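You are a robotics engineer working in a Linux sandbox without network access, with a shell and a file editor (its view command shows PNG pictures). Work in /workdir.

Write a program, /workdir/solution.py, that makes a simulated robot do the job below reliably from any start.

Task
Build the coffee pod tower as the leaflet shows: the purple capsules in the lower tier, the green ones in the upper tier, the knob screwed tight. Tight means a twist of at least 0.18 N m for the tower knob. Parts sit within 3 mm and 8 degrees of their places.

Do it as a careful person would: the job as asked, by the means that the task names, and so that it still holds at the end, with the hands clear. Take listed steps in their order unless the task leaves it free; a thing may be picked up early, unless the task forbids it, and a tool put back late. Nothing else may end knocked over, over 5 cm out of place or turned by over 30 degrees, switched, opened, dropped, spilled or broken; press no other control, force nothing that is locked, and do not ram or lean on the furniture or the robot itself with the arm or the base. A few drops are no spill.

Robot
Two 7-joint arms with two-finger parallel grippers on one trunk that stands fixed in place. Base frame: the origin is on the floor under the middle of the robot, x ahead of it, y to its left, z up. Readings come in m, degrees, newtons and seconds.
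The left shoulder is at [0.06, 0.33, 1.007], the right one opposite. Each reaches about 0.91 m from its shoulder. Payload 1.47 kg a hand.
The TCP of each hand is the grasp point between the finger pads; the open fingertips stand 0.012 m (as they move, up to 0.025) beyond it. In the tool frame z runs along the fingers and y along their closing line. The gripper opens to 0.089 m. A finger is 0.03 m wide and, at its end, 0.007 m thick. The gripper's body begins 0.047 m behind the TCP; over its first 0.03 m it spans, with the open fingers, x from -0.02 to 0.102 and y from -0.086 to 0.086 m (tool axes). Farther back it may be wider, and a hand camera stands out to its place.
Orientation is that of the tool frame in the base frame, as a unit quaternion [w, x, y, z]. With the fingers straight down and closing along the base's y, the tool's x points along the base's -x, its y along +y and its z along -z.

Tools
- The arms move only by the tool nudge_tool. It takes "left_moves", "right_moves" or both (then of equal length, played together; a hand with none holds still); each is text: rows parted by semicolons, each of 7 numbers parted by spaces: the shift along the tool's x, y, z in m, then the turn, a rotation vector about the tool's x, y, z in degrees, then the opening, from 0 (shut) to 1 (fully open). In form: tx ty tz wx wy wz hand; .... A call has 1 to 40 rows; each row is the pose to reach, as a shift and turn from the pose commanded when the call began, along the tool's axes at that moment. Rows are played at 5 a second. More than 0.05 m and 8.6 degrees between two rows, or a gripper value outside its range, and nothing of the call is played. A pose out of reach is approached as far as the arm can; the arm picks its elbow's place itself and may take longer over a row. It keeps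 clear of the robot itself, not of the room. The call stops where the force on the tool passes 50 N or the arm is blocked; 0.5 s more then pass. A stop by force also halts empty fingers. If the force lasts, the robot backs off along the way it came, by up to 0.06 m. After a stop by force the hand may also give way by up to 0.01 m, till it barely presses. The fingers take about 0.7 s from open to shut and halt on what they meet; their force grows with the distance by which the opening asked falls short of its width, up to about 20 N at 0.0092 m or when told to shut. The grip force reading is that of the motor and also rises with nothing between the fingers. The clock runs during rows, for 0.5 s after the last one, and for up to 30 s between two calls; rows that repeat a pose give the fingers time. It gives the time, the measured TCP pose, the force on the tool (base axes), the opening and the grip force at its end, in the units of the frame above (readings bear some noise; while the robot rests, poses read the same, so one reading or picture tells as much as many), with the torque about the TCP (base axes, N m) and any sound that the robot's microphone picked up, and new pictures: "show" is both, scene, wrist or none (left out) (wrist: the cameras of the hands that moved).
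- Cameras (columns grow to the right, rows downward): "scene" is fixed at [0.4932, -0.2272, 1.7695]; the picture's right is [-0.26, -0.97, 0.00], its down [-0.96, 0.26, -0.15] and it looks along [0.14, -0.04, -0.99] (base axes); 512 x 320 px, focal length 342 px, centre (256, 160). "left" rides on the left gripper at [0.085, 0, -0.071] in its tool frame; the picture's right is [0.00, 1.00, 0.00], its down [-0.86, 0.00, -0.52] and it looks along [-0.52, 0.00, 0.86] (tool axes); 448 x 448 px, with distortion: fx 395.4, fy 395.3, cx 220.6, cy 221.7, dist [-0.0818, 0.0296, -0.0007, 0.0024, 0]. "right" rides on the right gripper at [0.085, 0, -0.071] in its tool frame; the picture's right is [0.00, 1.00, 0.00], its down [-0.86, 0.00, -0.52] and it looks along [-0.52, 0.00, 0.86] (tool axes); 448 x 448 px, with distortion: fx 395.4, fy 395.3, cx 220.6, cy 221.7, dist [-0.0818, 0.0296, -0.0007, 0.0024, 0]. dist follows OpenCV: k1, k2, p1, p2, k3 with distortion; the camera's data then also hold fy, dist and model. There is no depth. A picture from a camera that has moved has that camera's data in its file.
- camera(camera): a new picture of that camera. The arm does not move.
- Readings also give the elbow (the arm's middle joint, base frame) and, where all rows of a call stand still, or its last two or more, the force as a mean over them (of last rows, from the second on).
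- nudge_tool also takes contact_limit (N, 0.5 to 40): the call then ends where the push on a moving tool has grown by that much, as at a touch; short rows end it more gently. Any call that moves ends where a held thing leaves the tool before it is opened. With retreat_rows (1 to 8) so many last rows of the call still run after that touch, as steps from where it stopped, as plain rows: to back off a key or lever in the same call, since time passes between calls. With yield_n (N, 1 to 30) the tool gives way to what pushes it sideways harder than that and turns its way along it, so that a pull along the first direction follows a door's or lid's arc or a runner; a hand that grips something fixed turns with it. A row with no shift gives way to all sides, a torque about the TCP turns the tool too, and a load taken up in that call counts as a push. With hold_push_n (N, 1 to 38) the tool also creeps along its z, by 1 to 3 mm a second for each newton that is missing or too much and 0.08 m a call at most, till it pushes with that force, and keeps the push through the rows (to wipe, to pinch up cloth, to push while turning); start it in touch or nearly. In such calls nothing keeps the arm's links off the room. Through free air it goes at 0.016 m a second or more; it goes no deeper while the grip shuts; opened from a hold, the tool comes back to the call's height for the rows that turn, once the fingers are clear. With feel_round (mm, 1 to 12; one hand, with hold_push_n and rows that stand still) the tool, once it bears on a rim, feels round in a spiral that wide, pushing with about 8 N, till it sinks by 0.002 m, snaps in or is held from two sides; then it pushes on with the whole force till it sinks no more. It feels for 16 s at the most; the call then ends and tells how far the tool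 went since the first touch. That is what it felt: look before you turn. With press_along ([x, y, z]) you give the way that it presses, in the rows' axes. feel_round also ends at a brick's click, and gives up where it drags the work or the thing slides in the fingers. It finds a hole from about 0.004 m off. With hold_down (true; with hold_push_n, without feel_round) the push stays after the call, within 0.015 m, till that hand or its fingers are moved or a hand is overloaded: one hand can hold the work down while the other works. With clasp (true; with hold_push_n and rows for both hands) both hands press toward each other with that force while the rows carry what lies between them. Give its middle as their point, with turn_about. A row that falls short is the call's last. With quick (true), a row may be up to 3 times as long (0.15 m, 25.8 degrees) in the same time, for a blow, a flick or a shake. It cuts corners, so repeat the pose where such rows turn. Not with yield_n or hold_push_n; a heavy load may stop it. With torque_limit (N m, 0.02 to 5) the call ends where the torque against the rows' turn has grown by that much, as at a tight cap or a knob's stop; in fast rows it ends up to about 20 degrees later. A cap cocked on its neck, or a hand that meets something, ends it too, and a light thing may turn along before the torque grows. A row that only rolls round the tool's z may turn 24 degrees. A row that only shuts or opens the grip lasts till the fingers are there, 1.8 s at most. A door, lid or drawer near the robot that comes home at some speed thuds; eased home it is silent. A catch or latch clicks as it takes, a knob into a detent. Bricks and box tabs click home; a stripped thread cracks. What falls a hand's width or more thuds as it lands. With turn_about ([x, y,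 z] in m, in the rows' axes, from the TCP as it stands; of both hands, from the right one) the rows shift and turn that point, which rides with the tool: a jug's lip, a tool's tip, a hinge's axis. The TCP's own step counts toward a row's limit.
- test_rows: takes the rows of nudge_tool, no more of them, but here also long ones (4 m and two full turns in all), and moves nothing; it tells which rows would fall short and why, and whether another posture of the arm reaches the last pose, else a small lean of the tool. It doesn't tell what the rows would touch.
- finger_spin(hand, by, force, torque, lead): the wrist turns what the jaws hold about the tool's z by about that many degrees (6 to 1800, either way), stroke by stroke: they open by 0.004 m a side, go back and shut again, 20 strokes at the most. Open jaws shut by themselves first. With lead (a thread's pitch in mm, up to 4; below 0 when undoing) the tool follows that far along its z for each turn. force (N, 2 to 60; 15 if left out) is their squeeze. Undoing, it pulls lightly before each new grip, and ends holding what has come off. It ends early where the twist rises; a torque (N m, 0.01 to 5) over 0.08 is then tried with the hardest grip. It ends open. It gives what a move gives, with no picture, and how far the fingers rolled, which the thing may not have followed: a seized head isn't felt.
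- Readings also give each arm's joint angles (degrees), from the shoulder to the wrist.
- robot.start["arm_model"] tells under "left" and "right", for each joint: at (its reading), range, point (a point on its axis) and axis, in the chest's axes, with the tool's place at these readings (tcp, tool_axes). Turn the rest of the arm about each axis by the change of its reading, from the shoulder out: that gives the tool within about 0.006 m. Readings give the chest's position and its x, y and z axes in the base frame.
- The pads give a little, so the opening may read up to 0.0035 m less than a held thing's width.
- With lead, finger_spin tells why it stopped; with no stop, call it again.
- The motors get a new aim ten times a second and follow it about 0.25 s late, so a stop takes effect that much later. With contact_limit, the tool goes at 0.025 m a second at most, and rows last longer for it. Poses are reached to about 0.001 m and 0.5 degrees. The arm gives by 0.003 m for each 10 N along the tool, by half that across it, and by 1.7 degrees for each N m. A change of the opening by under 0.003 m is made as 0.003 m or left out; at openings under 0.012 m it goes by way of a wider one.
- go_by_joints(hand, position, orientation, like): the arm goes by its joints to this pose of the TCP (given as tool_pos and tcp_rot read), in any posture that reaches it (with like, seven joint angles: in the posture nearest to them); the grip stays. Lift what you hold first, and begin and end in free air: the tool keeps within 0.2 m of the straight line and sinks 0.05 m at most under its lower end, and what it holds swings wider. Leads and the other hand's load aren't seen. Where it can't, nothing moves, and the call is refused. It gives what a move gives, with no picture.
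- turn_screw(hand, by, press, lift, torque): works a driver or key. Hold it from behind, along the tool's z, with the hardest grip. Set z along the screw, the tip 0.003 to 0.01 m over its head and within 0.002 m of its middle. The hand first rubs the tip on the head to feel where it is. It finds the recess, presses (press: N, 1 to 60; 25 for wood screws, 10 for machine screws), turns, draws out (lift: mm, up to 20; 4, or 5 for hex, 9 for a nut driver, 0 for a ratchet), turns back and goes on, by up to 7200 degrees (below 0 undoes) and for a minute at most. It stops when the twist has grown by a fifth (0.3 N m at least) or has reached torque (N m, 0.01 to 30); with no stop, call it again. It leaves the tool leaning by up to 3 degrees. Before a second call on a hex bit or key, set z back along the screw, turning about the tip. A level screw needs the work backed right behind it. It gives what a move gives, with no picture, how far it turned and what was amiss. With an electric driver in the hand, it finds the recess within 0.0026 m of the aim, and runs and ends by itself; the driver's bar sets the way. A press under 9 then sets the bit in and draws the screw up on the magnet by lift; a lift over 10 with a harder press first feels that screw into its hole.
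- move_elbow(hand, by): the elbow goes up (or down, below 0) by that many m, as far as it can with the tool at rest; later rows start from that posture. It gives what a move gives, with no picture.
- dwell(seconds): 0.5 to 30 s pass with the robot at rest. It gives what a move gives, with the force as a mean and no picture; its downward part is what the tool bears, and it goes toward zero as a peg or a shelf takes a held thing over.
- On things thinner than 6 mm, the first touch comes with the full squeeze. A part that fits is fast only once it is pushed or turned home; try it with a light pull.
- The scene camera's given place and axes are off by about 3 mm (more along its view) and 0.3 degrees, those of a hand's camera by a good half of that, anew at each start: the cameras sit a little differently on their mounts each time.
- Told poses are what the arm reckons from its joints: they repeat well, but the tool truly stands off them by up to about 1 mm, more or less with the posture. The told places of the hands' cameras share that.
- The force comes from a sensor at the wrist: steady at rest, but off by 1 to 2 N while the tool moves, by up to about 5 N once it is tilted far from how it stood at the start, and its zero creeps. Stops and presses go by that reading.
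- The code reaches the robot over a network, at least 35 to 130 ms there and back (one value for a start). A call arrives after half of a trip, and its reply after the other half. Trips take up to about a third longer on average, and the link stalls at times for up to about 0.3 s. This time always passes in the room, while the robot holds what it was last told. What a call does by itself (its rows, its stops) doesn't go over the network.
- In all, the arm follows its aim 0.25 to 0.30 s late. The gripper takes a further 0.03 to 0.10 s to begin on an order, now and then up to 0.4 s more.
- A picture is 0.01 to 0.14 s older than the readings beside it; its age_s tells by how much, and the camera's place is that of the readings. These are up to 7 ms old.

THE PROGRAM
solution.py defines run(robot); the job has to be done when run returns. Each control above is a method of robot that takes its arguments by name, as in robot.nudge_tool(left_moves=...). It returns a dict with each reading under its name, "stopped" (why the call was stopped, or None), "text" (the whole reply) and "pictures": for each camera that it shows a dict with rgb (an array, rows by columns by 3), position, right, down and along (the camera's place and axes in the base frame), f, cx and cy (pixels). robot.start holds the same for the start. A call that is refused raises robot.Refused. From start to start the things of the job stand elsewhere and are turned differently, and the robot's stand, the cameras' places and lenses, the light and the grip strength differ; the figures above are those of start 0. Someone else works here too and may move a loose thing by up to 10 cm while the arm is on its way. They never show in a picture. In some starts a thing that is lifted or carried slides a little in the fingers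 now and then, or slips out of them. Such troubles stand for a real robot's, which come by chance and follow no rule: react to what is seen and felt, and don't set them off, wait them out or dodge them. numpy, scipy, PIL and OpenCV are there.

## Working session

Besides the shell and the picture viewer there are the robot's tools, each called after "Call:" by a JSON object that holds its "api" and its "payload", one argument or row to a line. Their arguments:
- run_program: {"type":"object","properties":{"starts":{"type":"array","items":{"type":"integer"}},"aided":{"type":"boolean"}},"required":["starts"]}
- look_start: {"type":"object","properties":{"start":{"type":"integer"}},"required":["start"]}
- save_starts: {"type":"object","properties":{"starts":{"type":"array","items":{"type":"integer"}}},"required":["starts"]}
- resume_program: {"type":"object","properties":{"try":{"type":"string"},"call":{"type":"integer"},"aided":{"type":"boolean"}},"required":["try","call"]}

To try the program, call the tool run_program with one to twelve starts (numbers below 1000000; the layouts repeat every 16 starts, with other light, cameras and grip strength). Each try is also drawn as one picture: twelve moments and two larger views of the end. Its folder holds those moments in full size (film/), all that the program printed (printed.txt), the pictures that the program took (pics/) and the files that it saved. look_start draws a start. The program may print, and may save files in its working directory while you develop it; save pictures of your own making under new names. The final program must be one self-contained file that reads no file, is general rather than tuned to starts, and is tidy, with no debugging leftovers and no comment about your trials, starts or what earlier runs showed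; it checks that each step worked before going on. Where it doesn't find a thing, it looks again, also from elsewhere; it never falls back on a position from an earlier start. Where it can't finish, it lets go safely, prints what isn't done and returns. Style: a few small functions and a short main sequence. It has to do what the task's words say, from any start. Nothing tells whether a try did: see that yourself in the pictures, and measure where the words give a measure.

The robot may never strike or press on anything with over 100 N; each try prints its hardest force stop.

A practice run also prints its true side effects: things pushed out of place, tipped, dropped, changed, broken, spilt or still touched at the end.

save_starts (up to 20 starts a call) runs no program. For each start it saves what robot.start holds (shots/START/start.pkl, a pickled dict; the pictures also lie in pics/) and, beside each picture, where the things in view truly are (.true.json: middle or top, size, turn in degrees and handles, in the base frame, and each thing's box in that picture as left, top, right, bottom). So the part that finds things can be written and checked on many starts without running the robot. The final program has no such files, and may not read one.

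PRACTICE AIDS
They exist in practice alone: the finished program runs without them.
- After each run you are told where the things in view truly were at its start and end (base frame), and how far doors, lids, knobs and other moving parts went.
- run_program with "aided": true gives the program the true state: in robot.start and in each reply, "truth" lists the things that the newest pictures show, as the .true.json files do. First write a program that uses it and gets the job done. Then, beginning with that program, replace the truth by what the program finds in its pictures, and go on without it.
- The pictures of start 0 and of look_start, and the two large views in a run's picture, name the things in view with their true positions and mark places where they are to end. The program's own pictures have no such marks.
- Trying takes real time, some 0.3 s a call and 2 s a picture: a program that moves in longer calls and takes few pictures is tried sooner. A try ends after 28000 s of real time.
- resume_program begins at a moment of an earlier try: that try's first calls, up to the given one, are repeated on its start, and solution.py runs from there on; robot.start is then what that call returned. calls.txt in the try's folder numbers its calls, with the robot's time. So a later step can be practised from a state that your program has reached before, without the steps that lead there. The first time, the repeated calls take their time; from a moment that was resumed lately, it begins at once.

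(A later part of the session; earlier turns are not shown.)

View /workdir/v/scenes0.png

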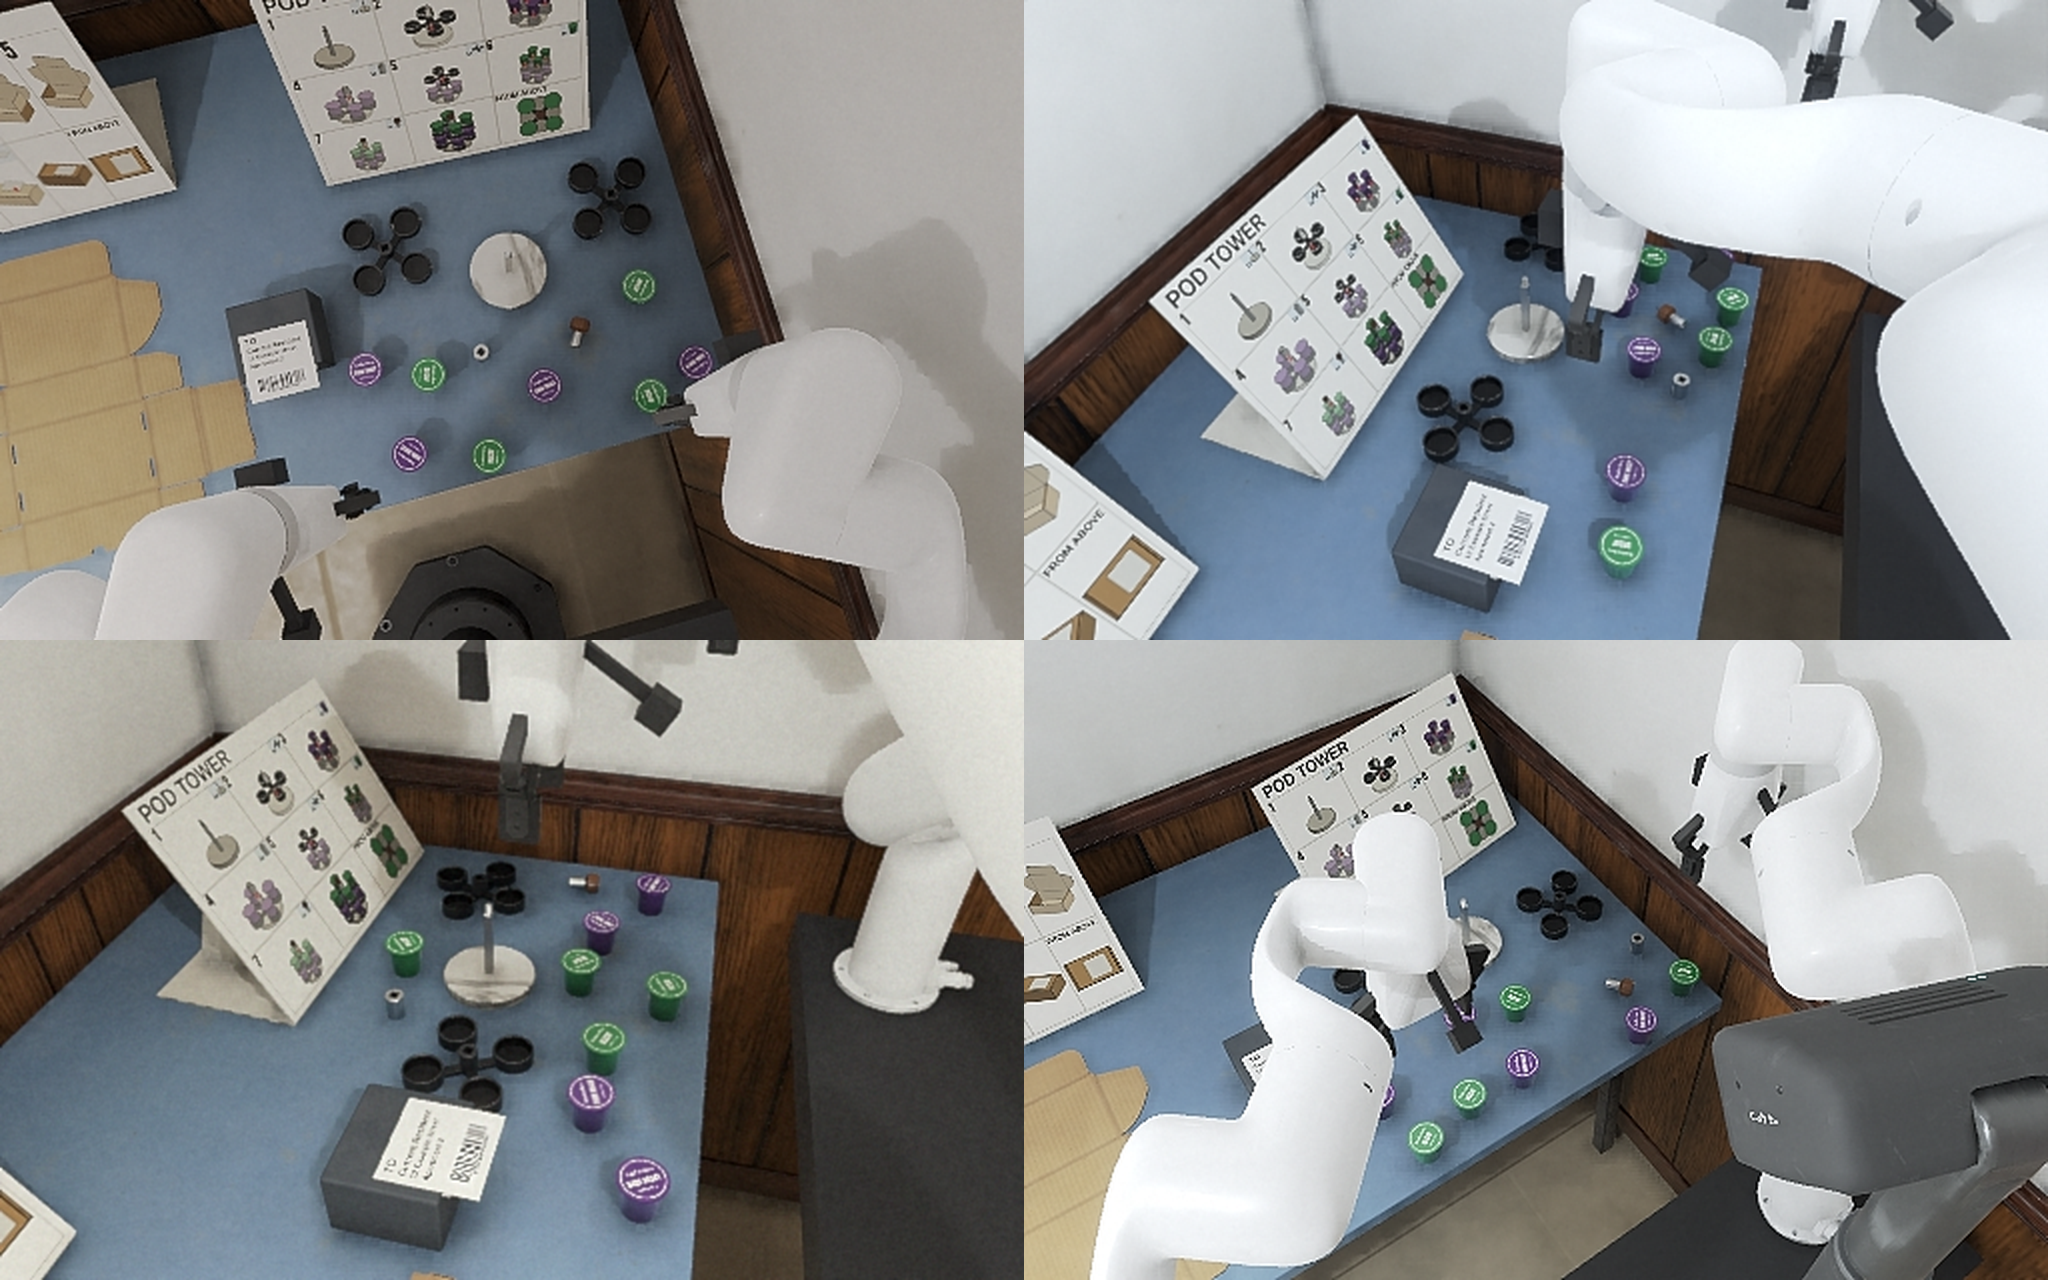

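View /workdir/v/scenes1.png

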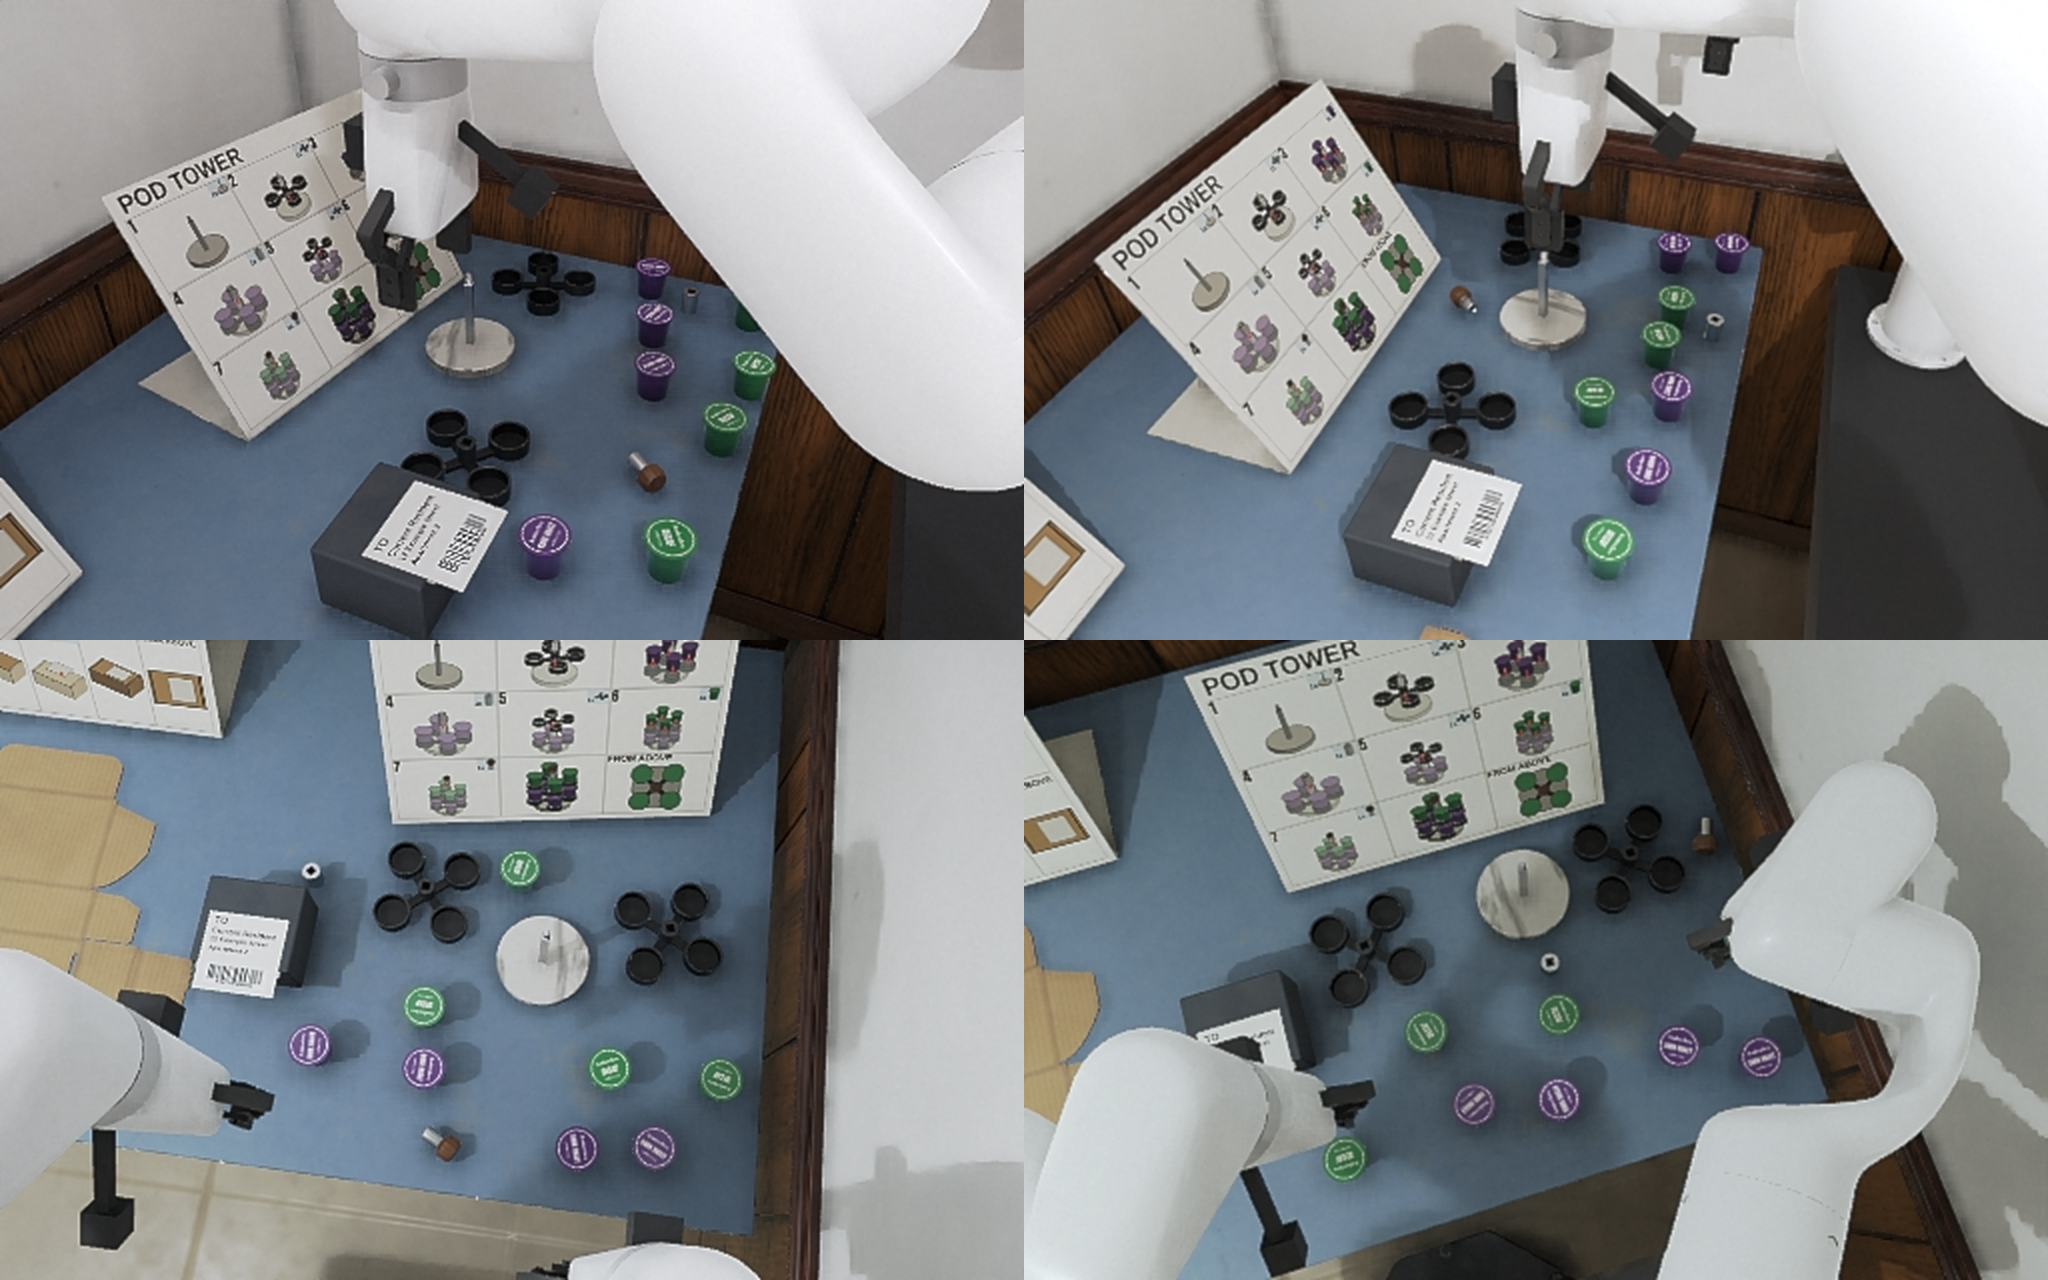

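View /workdir/v/scenes2.png

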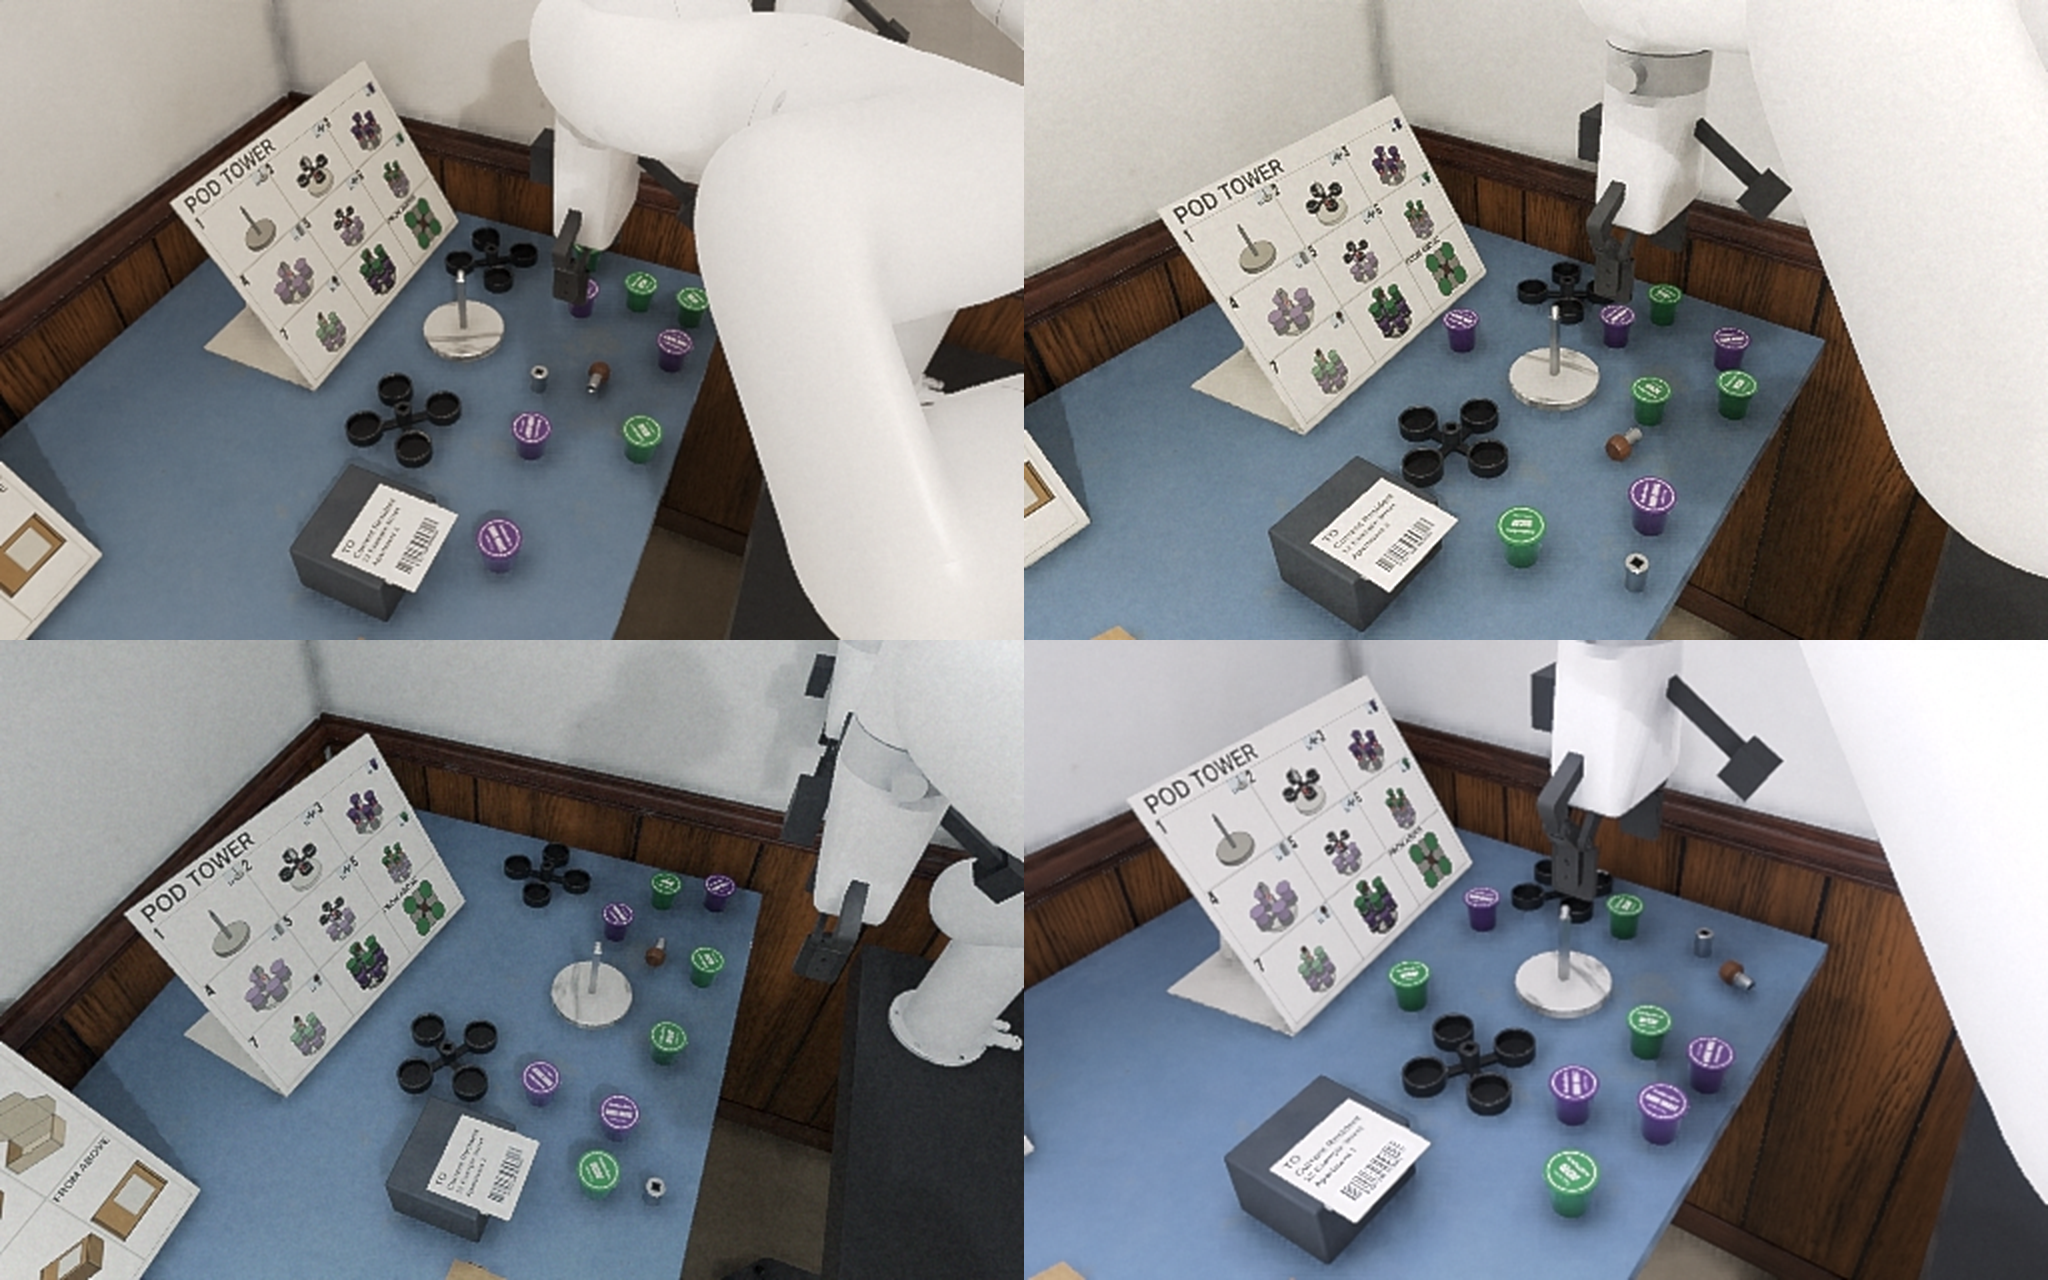

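View /workdir/v/scenes3.png

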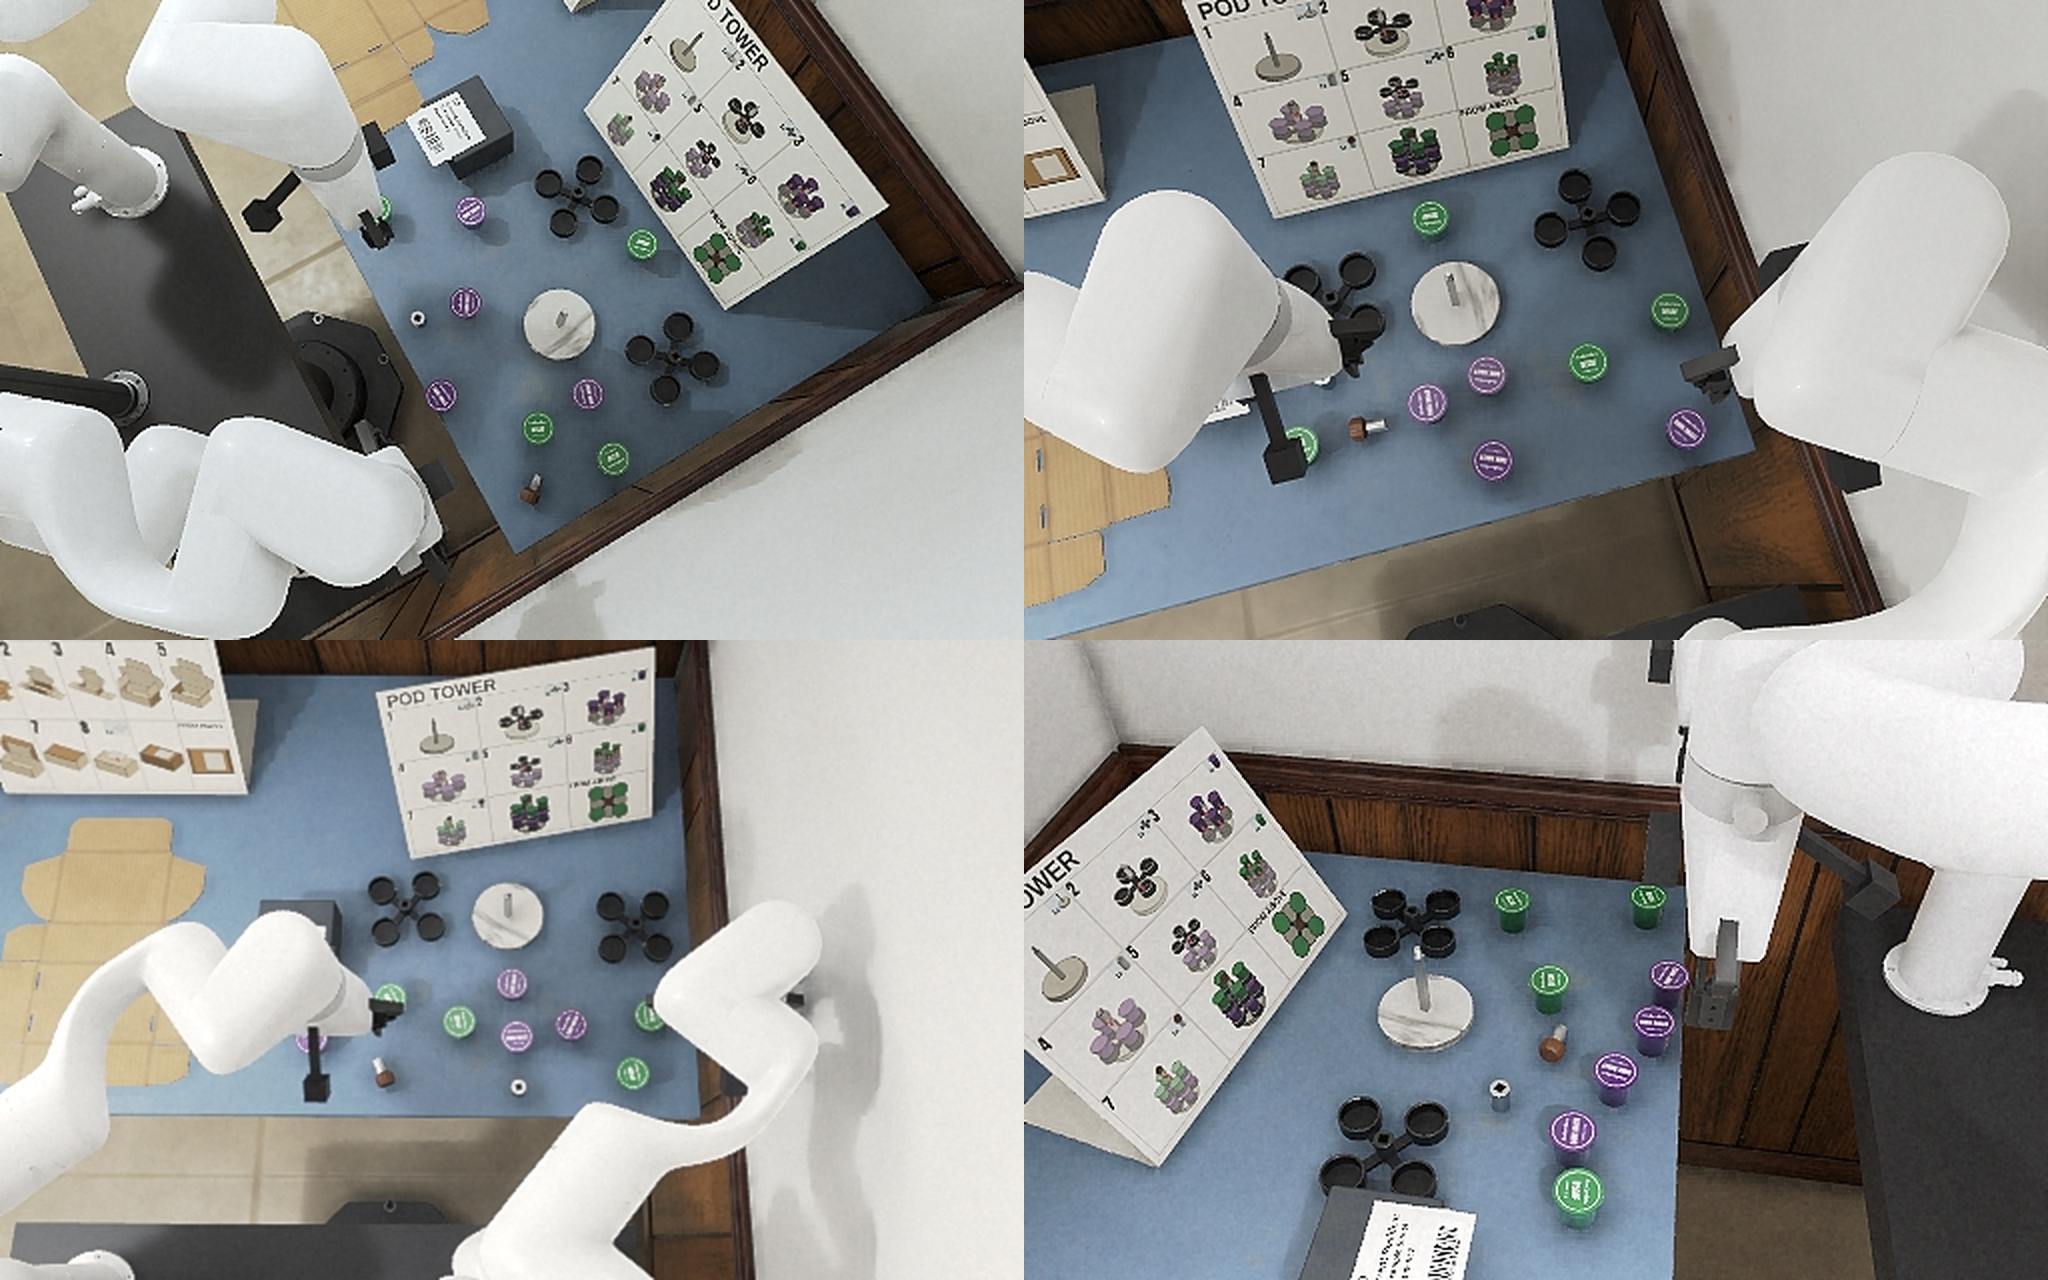

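```bash
cd /workdir; cat > truth.py <<'E'
import json,glob,pickle
import numpy as np
def things(s):
    out=[]
    for c in ('scene','right','left'):
        for t in json.load(open(f'/workdir/shots/{s}/pics/000_{c}.true.json'))['things']:
            if not any(o['name']==t['name'] and o.get('centre')==t.get('centre') for o in out): out.append(t)
    return out
E
python3 -c "
from truth import *
for s in range(16):
    st=pickle.load(open(f'shots/{s}/start.pkl','rb'))
    print('==',s,st['left_tool_pos'],st['right_tool_pos'],st['chest position'],st['pictures']['scene']['position'])
    print('   ',' | '.join('%s %.3f %.3f %.3f y%d t%d'%(t['name'].replace(' coffee capsule','').replace('pod ','').replace('tower ',''),*t['centre'],t.get('yaw',0),t.get('tilt',0)) for t in sorted(things(s),key=lambda t:t['name']) if 'mailer' not in t['name'] and t['name']!='label'))
"
```

```text
== 0 [0.4624, -0.0111, 1.0723] [0.4645, -0.4447, 1.053] [-0.0001, -0.0001, 1.0071] [ 0.4932 -0.2272  1.7695]
    green 0.482 -0.431 0.762 y-173 t0 | green 0.460 -0.185 0.762 y-18 t0 | green 0.641 -0.459 0.762 y140 t0 | green 0.593 -0.129 0.762 y164 t0 | label feeder 0.696 0.065 0.777 y-90 t0 | tier 0.796 -0.110 0.755 y0 t0 | tier 0.790 -0.462 0.755 y-99 t0 | base 0.720 -0.282 0.799 y-94 t0 | purple 0.491 -0.078 0.762 y42 t0 | purple 0.623 -0.043 0.762 y-92 t0 | purple 0.535 -0.287 0.762 y-79 t0 | purple 0.512 -0.507 0.762 y110 t0 | spacer sleeve 0.607 -0.211 0.756 y-52 t0 | knob 0.600 -0.358 0.755 y150 t90
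== 1 [0.4929, -0.0109, 1.0487] [0.3368, -0.3597, 1.1432] [-0.0002, -0.0, 1.0072] [0.3934 0.4576 1.5089]
    green 0.363 -0.376 0.762 y44 t0 | green 0.426 0.072 0.762 y8 t0 | green 0.500 -0.435 0.762 y22 t0 | green 0.376 -0.283 0.762 y89 t0 | label feeder 0.596 0.115 0.777 y-90 t0 | tier 0.674 -0.060 0.755 y-58 t0 | tier 0.692 -0.457 0.755 y88 t0 | base 0.650 -0.240 0.799 y175 t0 | purple 0.468 -0.229 0.762 y16 t0 | purple 0.526 -0.340 0.762 y-60 t0 | purple 0.444 -0.025 0.762 y-89 t0 | purple 0.399 -0.468 0.762 y34 t0 | spacer sleeve 0.408 -0.202 0.756 y77 t0 | knob 0.444 -0.336 0.755 y152 t90
== 2 [0.4615, -0.0248, 1.0985] [0.328, -0.3802, 1.143] [0.0001, -0.0001, 1.0071] [0.3389 0.5589 1.3999]
    green 0.439 -0.222 0.762 y47 t0 | green 0.391 -0.093 0.762 y-110 t0 | green 0.663 -0.206 0.762 y-46 t0 | green 0.331 -0.201 0.762 y-59 t0 | label feeder 0.546 0.115 0.777 y-90 t0 | tier 0.535 -0.052 0.755 y76 t0 | tier 0.617 -0.400 0.755 y-156 t0 | base 0.553 -0.211 0.799 y92 t0 | purple 0.392 -0.010 0.762 y-68 t0 | purple 0.426 -0.312 0.762 y-33 t0 | purple 0.329 0.084 0.762 y-149 t0 | purple 0.369 -0.420 0.762 y-105 t0 | spacer sleeve 0.647 -0.120 0.756 y-96 t0 | knob 0.470 -0.445 0.755 y6 t90
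== 3 [0.3898, 0.0381, 1.082] [0.374, -0.381, 1.119] [0.0, 0.0, 1.007] [-0.1382  0.2561  1.8851]
    green 0.432 -0.430 0.762 y40 t0 | green 0.416 0.055 0.762 y-56 t0 | green 0.544 -0.182 0.762 y-154 t0 | green 0.440 -0.032 0.762 y-64 t0 | label feeder 0.646 0.165 0.777 y-90 t0 | tier 0.712 -0.027 0.755 y-95 t0 | tier 0.689 -0.373 0.755 y-91 t0 | base 0.705 -0.193 0.799 y-87 t0 | purple 0.514 0.076 0.762 y-22 t0 | purple 0.439 -0.123 0.762 y-26 t0 | purple 0.566 -0.094 0.762 y64 t0 | purple 0.399 -0.316 0.762 y-40 t0 | spacer sleeve 0.537 -0.422 0.756 y73 t0 | knob 0.486 -0.345 0.755 y37 t90
== 4 [0.5978, 0.0873, 1.0381] [0.4033, -0.3141, 1.0472] [0.0001, -0.0001, 1.007] [0.3096 0.5997 1.384 ]
    green 0.345 -0.239 0.762 y-102 t0 | green 0.372 0.062 0.762 y120 t0 | green 0.358 -0.128 0.762 y-122 t0 | green 0.370 -0.385 0.762 y70 t0 | label feeder 0.596 0.165 0.777 y-90 t0 | tier 0.609 0.006 0.755 y6 t0 | tier 0.662 -0.364 0.755 y-114 t0 | base 0.693 -0.181 0.799 y11 t0 | purple 0.481 0.105 0.762 y-90 t0 | purple 0.481 -0.297 0.762 y75 t0 | purple 0.454 -0.191 0.762 y56 t0 | purple 0.514 -0.410 0.762 y14 t0 | spacer sleeve 0.453 -0.388 0.756 y-90 t0 | knob 0.423 -0.043 0.755 y-39 t90
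== 5 [0.4629, 0.0005, 1.0688] [0.3748, -0.3801, 1.0749] [-0.0002, 0.0001, 1.0071] [0.2993 0.5759 1.455 ]
    green 0.433 -0.056 0.762 y18 t0 | green 0.368 0.133 0.762 y73 t0 | green 0.374 -0.257 0.762 y90 t0 | green 0.379 -0.178 0.762 y117 t0 | label feeder 0.546 0.165 0.777 y-90 t0 | tier 0.593 -0.007 0.755 y-117 t0 | tier 0.601 -0.379 0.755 y104 t0 | base 0.542 -0.203 0.799 y-103 t0 | purple 0.351 0.033 0.762 y-90 t0 | purple 0.400 -0.380 0.762 y99 t0 | purple 0.350 -0.093 0.762 y87 t0 | purple 0.321 -0.405 0.762 y96 t0 | spacer sleeve 0.319 -0.244 0.756 y-113 t0 | knob 0.654 -0.197 0.755 y144 t90
== 6 [0.4572, 0.0697, 1.1253] [0.3638, -0.2858, 1.0948] [0.0001, 0.0001, 1.0068] [ 0.3982 -0.1957  1.8022]
    green 0.595 -0.412 0.762 y76 t0 | green 0.826 -0.145 0.762 y169 t0 | green 0.590 -0.282 0.762 y-65 t0 | green 0.634 -0.054 0.762 y89 t0 | label feeder 0.696 0.165 0.777 y-90 t0 | tier 0.792 -0.030 0.755 y-94 t0 | tier 0.777 -0.341 0.755 y-73 t0 | base 0.721 -0.188 0.799 y-92 t0 | purple 0.561 -0.067 0.762 y180 t0 | purple 0.493 -0.255 0.762 y-164 t0 | purple 0.569 0.071 0.762 y6 t0 | purple 0.506 -0.342 0.762 y-116 t0 | spacer sleeve 0.792 0.117 0.756 y-44 t0 | knob 0.481 -0.097 0.755 y63 t90
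== 7 [0.391, -0.0257, 1.0789] [0.4359, -0.4698, 1.0331] [-0.0001, -0.0, 1.0071] [ 0.2915 -0.2028  1.8082]
    green 0.463 -0.288 0.762 y-175 t0 | green 0.490 -0.133 0.762 y15 t0 | green 0.485 -0.534 0.762 y52 t0 | green 0.376 -0.007 0.762 y90 t0 | label feeder 0.546 0.065 0.777 y-90 t0 | tier 0.616 -0.090 0.755 y-85 t0 | tier 0.634 -0.437 0.755 y-86 t0 | base 0.628 -0.295 0.799 y86 t0 | purple 0.392 -0.164 0.762 y114 t0 | purple 0.368 -0.258 0.762 y7 t0 | purple 0.345 -0.498 0.762 y-90 t0 | purple 0.385 -0.410 0.762 y-121 t0 | spacer sleeve 0.529 -0.299 0.756 y-96 t0 | knob 0.631 -0.539 0.755 y-23 t90
== 8 [0.39, -0.0382, 1.073] [0.2737, -0.3736, 1.109] [0.0, 0.0001, 1.007] [0.2285 0.5132 1.5335]
    green 0.504 -0.421 0.762 y-138 t0 | green 0.319 -0.096 0.762 y-41 t0 | green 0.400 -0.363 0.762 y-100 t0 | green 0.321 -0.361 0.762 y144 t0 | label feeder 0.546 0.165 0.777 y-90 t0 | tier 0.612 -0.020 0.755 y-2 t0 | tier 0.646 -0.365 0.755 y81 t0 | base 0.615 -0.200 0.799 y110 t0 | purple 0.419 0.109 0.762 y139 t0 | purple 0.323 -0.263 0.762 y-8 t0 | purple 0.445 -0.046 0.762 y103 t0 | purple 0.476 -0.316 0.762 y-92 t0 | spacer sleeve 0.476 -0.147 0.756 y91 t0 | knob 0.405 -0.182 0.755 y90 t90
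== 9 [0.4626, -0.0252, 1.0614] [0.3597, -0.3569, 1.0529] [0.0001, -0.0001, 1.0069] [0.2173 0.5057 1.3983]
    green 0.428 -0.256 0.762 y-95 t0 | green 0.524 0.069 0.762 y28 t0 | green 0.589 -0.390 0.762 y160 t0 | green 0.510 -0.189 0.762 y-13 t0 | label feeder 0.646 0.165 0.777 y-90 t0 | tier 0.680 -0.017 0.755 y44 t0 | tier 0.736 -0.367 0.755 y-102 t0 | base 0.644 -0.183 0.799 y-90 t0 | purple 0.434 -0.038 0.762 y-73 t0 | purple 0.469 -0.340 0.762 y-136 t0 | purple 0.620 -0.306 0.762 y-96 t0 | purple 0.793 -0.182 0.762 y-1 t0 | spacer sleeve 0.411 0.037 0.756 y173 t0 | knob 0.506 -0.119 0.755 y-103 t90
== 10 [0.318, -0.0391, 1.1434] [0.3126, -0.4507, 1.0458] [-0.0002, 0.0001, 1.0068] [0.412  0.414  1.5541]
    green 0.385 -0.302 0.762 y-52 t0 | green 0.408 -0.150 0.762 y-86 t0 | green 0.476 -0.438 0.762 y-6 t0 | green 0.442 0.061 0.762 y131 t0 | tier 0.679 -0.039 0.755 y-168 t0 | tier 0.673 -0.428 0.755 y46 t0 | base 0.529 -0.210 0.799 y9 t0 | purple 0.545 -0.031 0.762 y-27 t0 | purple 0.530 -0.345 0.762 y-43 t0 | purple 0.439 -0.019 0.762 y-169 t0 | purple 0.396 -0.464 0.762 y-130 t0 | spacer sleeve 0.375 0.051 0.756 y-83 t0 | knob 0.458 -0.319 0.755 y-94 t90
== 11 [0.4625, 0.0053, 1.0826] [0.2805, -0.3685, 1.0852] [0.0001, -0.0, 1.0069] [0.2298 0.4652 1.3684]
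    green 0.487 -0.163 0.762 y-163 t0 | green 0.759 -0.088 0.762 y-132 t0 | green 0.614 -0.351 0.762 y-84 t0 | green 0.455 0.057 0.762 y164 t0 | label feeder 0.646 0.165 0.777 y-90 t0 | tier 0.636 -0.036 0.755 y-167 t0 | tier 0.731 -0.387 0.755 y-83 t0 | base 0.622 -0.209 0.799 y-122 t0 | purple 0.424 -0.062 0.762 y179 t0 | purple 0.783 -0.266 0.762 y-166 t0 | purple 0.508 -0.038 0.762 y-57 t0 | purple 0.411 -0.151 0.762 y101 t0 | spacer sleeve 0.508 -0.365 0.756 y79 t0 | knob 0.444 -0.322 0.755 y154 t90
== 12 [0.3892, -0.0461, 1.0697] [0.2853, -0.365, 1.0661] [0.0001, 0.0, 1.0071] [ 0.4042 -0.3757  1.7778]
    green 0.451 -0.371 0.762 y-26 t0 | green 0.744 -0.203 0.762 y132 t0 | green 0.527 -0.468 0.762 y178 t0 | green 0.400 0.064 0.762 y19 t0 | label feeder 0.596 0.115 0.777 y-90 t0 | tier 0.704 -0.071 0.755 y-11 t0 | tier 0.696 -0.384 0.755 y-89 t0 | base 0.566 -0.246 0.799 y-88 t0 | purple 0.532 -0.017 0.762 y4 t0 | purple 0.450 -0.146 0.762 y59 t0 | purple 0.347 -0.255 0.762 y-84 t0 | purple 0.543 -0.365 0.762 y71 t0 | spacer sleeve 0.372 -0.127 0.756 y135 t0 | knob 0.398 -0.447 0.755 y35 t90
== 13 [0.463, -0.001, 1.0727] [0.3501, -0.3797, 1.1419] [-0.0, 0.0001, 1.0068] [ 0.2387 -0.1555  1.765 ]
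    green 0.479 -0.291 0.762 y-92 t0 | green 0.465 0.076 0.762 y99 t0 | green 0.518 -0.410 0.762 y-106 t0 | green 0.721 -0.142 0.762 y84 t0 | label feeder 0.596 0.165 0.777 y-90 t0 | tier 0.649 0.007 0.755 y-1 t0 | tier 0.682 -0.349 0.755 y48 t0 | base 0.608 -0.148 0.799 y-94 t0 | purple 0.390 -0.147 0.762 y67 t0 | purple 0.494 -0.165 0.762 y69 t0 | purple 0.478 -0.086 0.762 y-5 t0 | purple 0.368 -0.384 0.762 y-146 t0 | spacer sleeve 0.547 0.035 0.756 y-33 t0 | knob 0.474 -0.006 0.755 y-93 t90
== 14 [0.3857, -0.0694, 1.1033] [0.3916, -0.5072, 1.1215] [-0.0, -0.0001, 1.007] [ 0.1398 -0.2715  2.1115]
    green 0.385 -0.461 0.762 y-168 t0 | green 0.501 -0.086 0.762 y-148 t0 | green 0.477 -0.492 0.762 y3 t0 | green 0.465 -0.195 0.762 y-168 t0 | label feeder 0.596 0.065 0.777 y-90 t0 | tier 0.665 -0.100 0.755 y-82 t0 | tier 0.635 -0.478 0.755 y-89 t0 | base 0.653 -0.269 0.799 y141 t0 | purple 0.437 0.033 0.762 y-173 t0 | purple 0.461 -0.369 0.762 y-25 t0 | purple 0.527 -0.276 0.762 y-6 t0 | purple 0.442 -0.284 0.762 y-85 t0 | spacer sleeve 0.365 -0.288 0.756 y113 t0 | knob 0.390 -0.075 0.755 y24 t90
== 15 [0.3889, 0.0473, 1.0975] [0.4022, -0.3458, 1.0366] [-0.0001, -0.0002, 1.0071] [0.4469 0.5058 1.5472]
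    green 0.430 -0.387 0.762 y-69 t0 | green 0.474 0.062 0.762 y92 t0 | green 0.608 -0.354 0.762 y122 t0 | green 0.540 -0.216 0.762 y-80 t0 | label feeder 0.646 0.165 0.777 y-90 t0 | tier 0.683 0.022 0.755 y-87 t0 | tier 0.741 -0.330 0.755 y8 t0 | base 0.686 -0.176 0.799 y76 t0 | purple 0.487 -0.007 0.762 y-90 t0 | purple 0.397 -0.245 0.762 y-112 t0 | purple 0.411 -0.168 0.762 y-178 t0 | purple 0.449 -0.091 0.762 y-12 t0 | spacer sleeve 0.573 -0.059 0.756 y154 t0 | knob 0.523 -0.145 0.755 y-105 t90
```

```bash
cd /workdir; cat > lib0.py <<'E'
import numpy as np, cv2, pickle
from scipy.spatial.transform import Rotation as Rot
DOWN=np.diag([-1.,1.,-1.])
def Rz(d): return Rot.from_euler('z',d,degrees=True).as_matrix()
def Ry(d): return Rot.from_euler('y',d,degrees=True).as_matrix()
def Rx(d): return Rot.from_euler('x',d,degrees=True).as_matrix()
def ori(yaw=0,lean=0): return Rz(yaw)@DOWN@Ry(lean)
class Arm:
    def __init__(s,robot,side):
        s.r=robot; s.side=side; s.take(robot.start); s.open=min(1,s.width/0.089)
    def take(s,rep):
        s.rep=rep
        s.p=np.array(rep[s.side+'_tool_pos']); q=rep[s.side+'_tcp_rot']
        s.R=Rot.from_quat([q[1],q[2],q[3],q[0]]).as_matrix()
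        s.width=rep[s.side+'_width']; s.F=np.array(rep[s.side+'_wrist_force']); s.q=rep[s.side+'_joint angles']
        return rep
    def rows(s,p,R,step=0.04,turn=8,hold=0):
        d=s.R.T@(np.array(p)-s.p); w=np.degrees(Rot.from_matrix(s.R.T@R).as_rotvec())
        n=max(1,int(np.ceil(max(np.linalg.norm(d)/step,np.linalg.norm(w)/turn))))
        return [[*(d*k/n),*(w*k/n),s.open] for k in list(range(1,n+1))+[n]*hold]
    def play(s,rows,**kw):
        txt='; '.join(' '.join('%.5f'%v for v in r) for r in rows)
        return s.take(s.r.nudge_tool(**{s.side+'_moves':txt},**kw))
    def move(s,p,R=None,step=0.04,turn=8,hold=1,**kw):
        R=s.R if R is None else R
        rep=s.play(s.rows(p,R,step,turn,hold),**kw)
        print('move',s.side,np.round(p,4),'err',np.round((s.p-p)*1000,1),'rot %.2f'%np.degrees(Rot.from_matrix(s.R.T@R).magnitude()),'q',s.q,'F',s.F,'w',s.width,'t',rep['t'],rep['stopped'] or '')
        return rep
    def grip(s,w):
        s.open=min(1,w/0.089); rep=s.play([[0]*6+[s.open]]); print('grip',w,s.width,rep[s.side+'_gripper_force'],s.F,rep['t']); return rep
    def look(s,name=None):
        rep=s.r.camera(camera=s.side); pic=rep['pictures'][s.side]
        if name: pickle.dump(dict(pic=pic,p=s.p,R=s.R,truth=rep.get('truth')),open(name+'.pkl','wb'))
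        return pic
    def aim(s,target,dist,R):
        along=R@np.array([-0.517,0,0.856])
        return np.array(target)-along*dist-R@np.array([0.085,0,-0.071])
E
cat > e1.py <<'E'
def run(robot):
    L=Arm(robot,'left'); A=Arm(robot,'right')
    print(robot.start['truth'] if 'truth' in robot.start else None)
    L.move([0.42,0.3,1.1],ori(0))
    A.move([0.5,-0.3,1.1],ori(0))
    for t in ([1.0,-0.33,0.87],):
        R=ori(0,-15); A.move(A.aim(t,0.42,R),R); print(A.r.camera(camera='right')['text'])
    for t in ([0.97,-0.25,0.80],[0.95,-0.40,0.80],[1.03,-0.25,0.90],[1.02,-0.40,0.90]):
        R=ori(0,-15); A.move(A.aim(t,0.25,R),R); A.look()
    R=ori(0,-25); A.move([0.66,-0.282,0.98],R); A.move(A.aim([0.72,-0.282,0.83],0.19,R),R); A.look('base_a')
    R=ori(0,0); A.move(A.aim([0.72,-0.282,0.857],0.17,R),R); A.look('base_b')
    R=ori(0,25); A.move(A.aim([0.72,-0.282,0.857],0.17,R),R); A.look('base_c')
    R=ori(0,0); A.move([0.75,-0.11,0.93],R); A.move(A.aim([0.796,-0.11,0.755],0.19,R),R); A.look('tier_a')
    R=ori(0,-25); A.move(A.aim([0.796,-0.11,0.755],0.21,R),R); A.look('tier_b')
    R=ori(0,0); A.move([0.6,-0.2,0.93],R); A.move(A.aim([0.607,-0.211,0.76],0.16,R),R); A.look('sp_a')
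    A.move([0.6,-0.358,0.87],R); A.move(A.aim([0.6,-0.358,0.755],0.16,R),R); A.look('knob_a')
    R=ori(-30,-25);A.move([0.56,-0.34,0.87],R); A.move(A.aim([0.6,-0.358,0.755],0.19,R),R); A.look('knob_b')
    R=ori(0,-25);A.move([0.5,-0.29,0.87],R); A.move(A.aim([0.535,-0.287,0.765],0.21,R),R); A.look('cap_b')
    A.move([0.5,-0.3,1.0],ori(0))
E
cat lib0.py e1.py > solution.py
```

```text
(no output)
```

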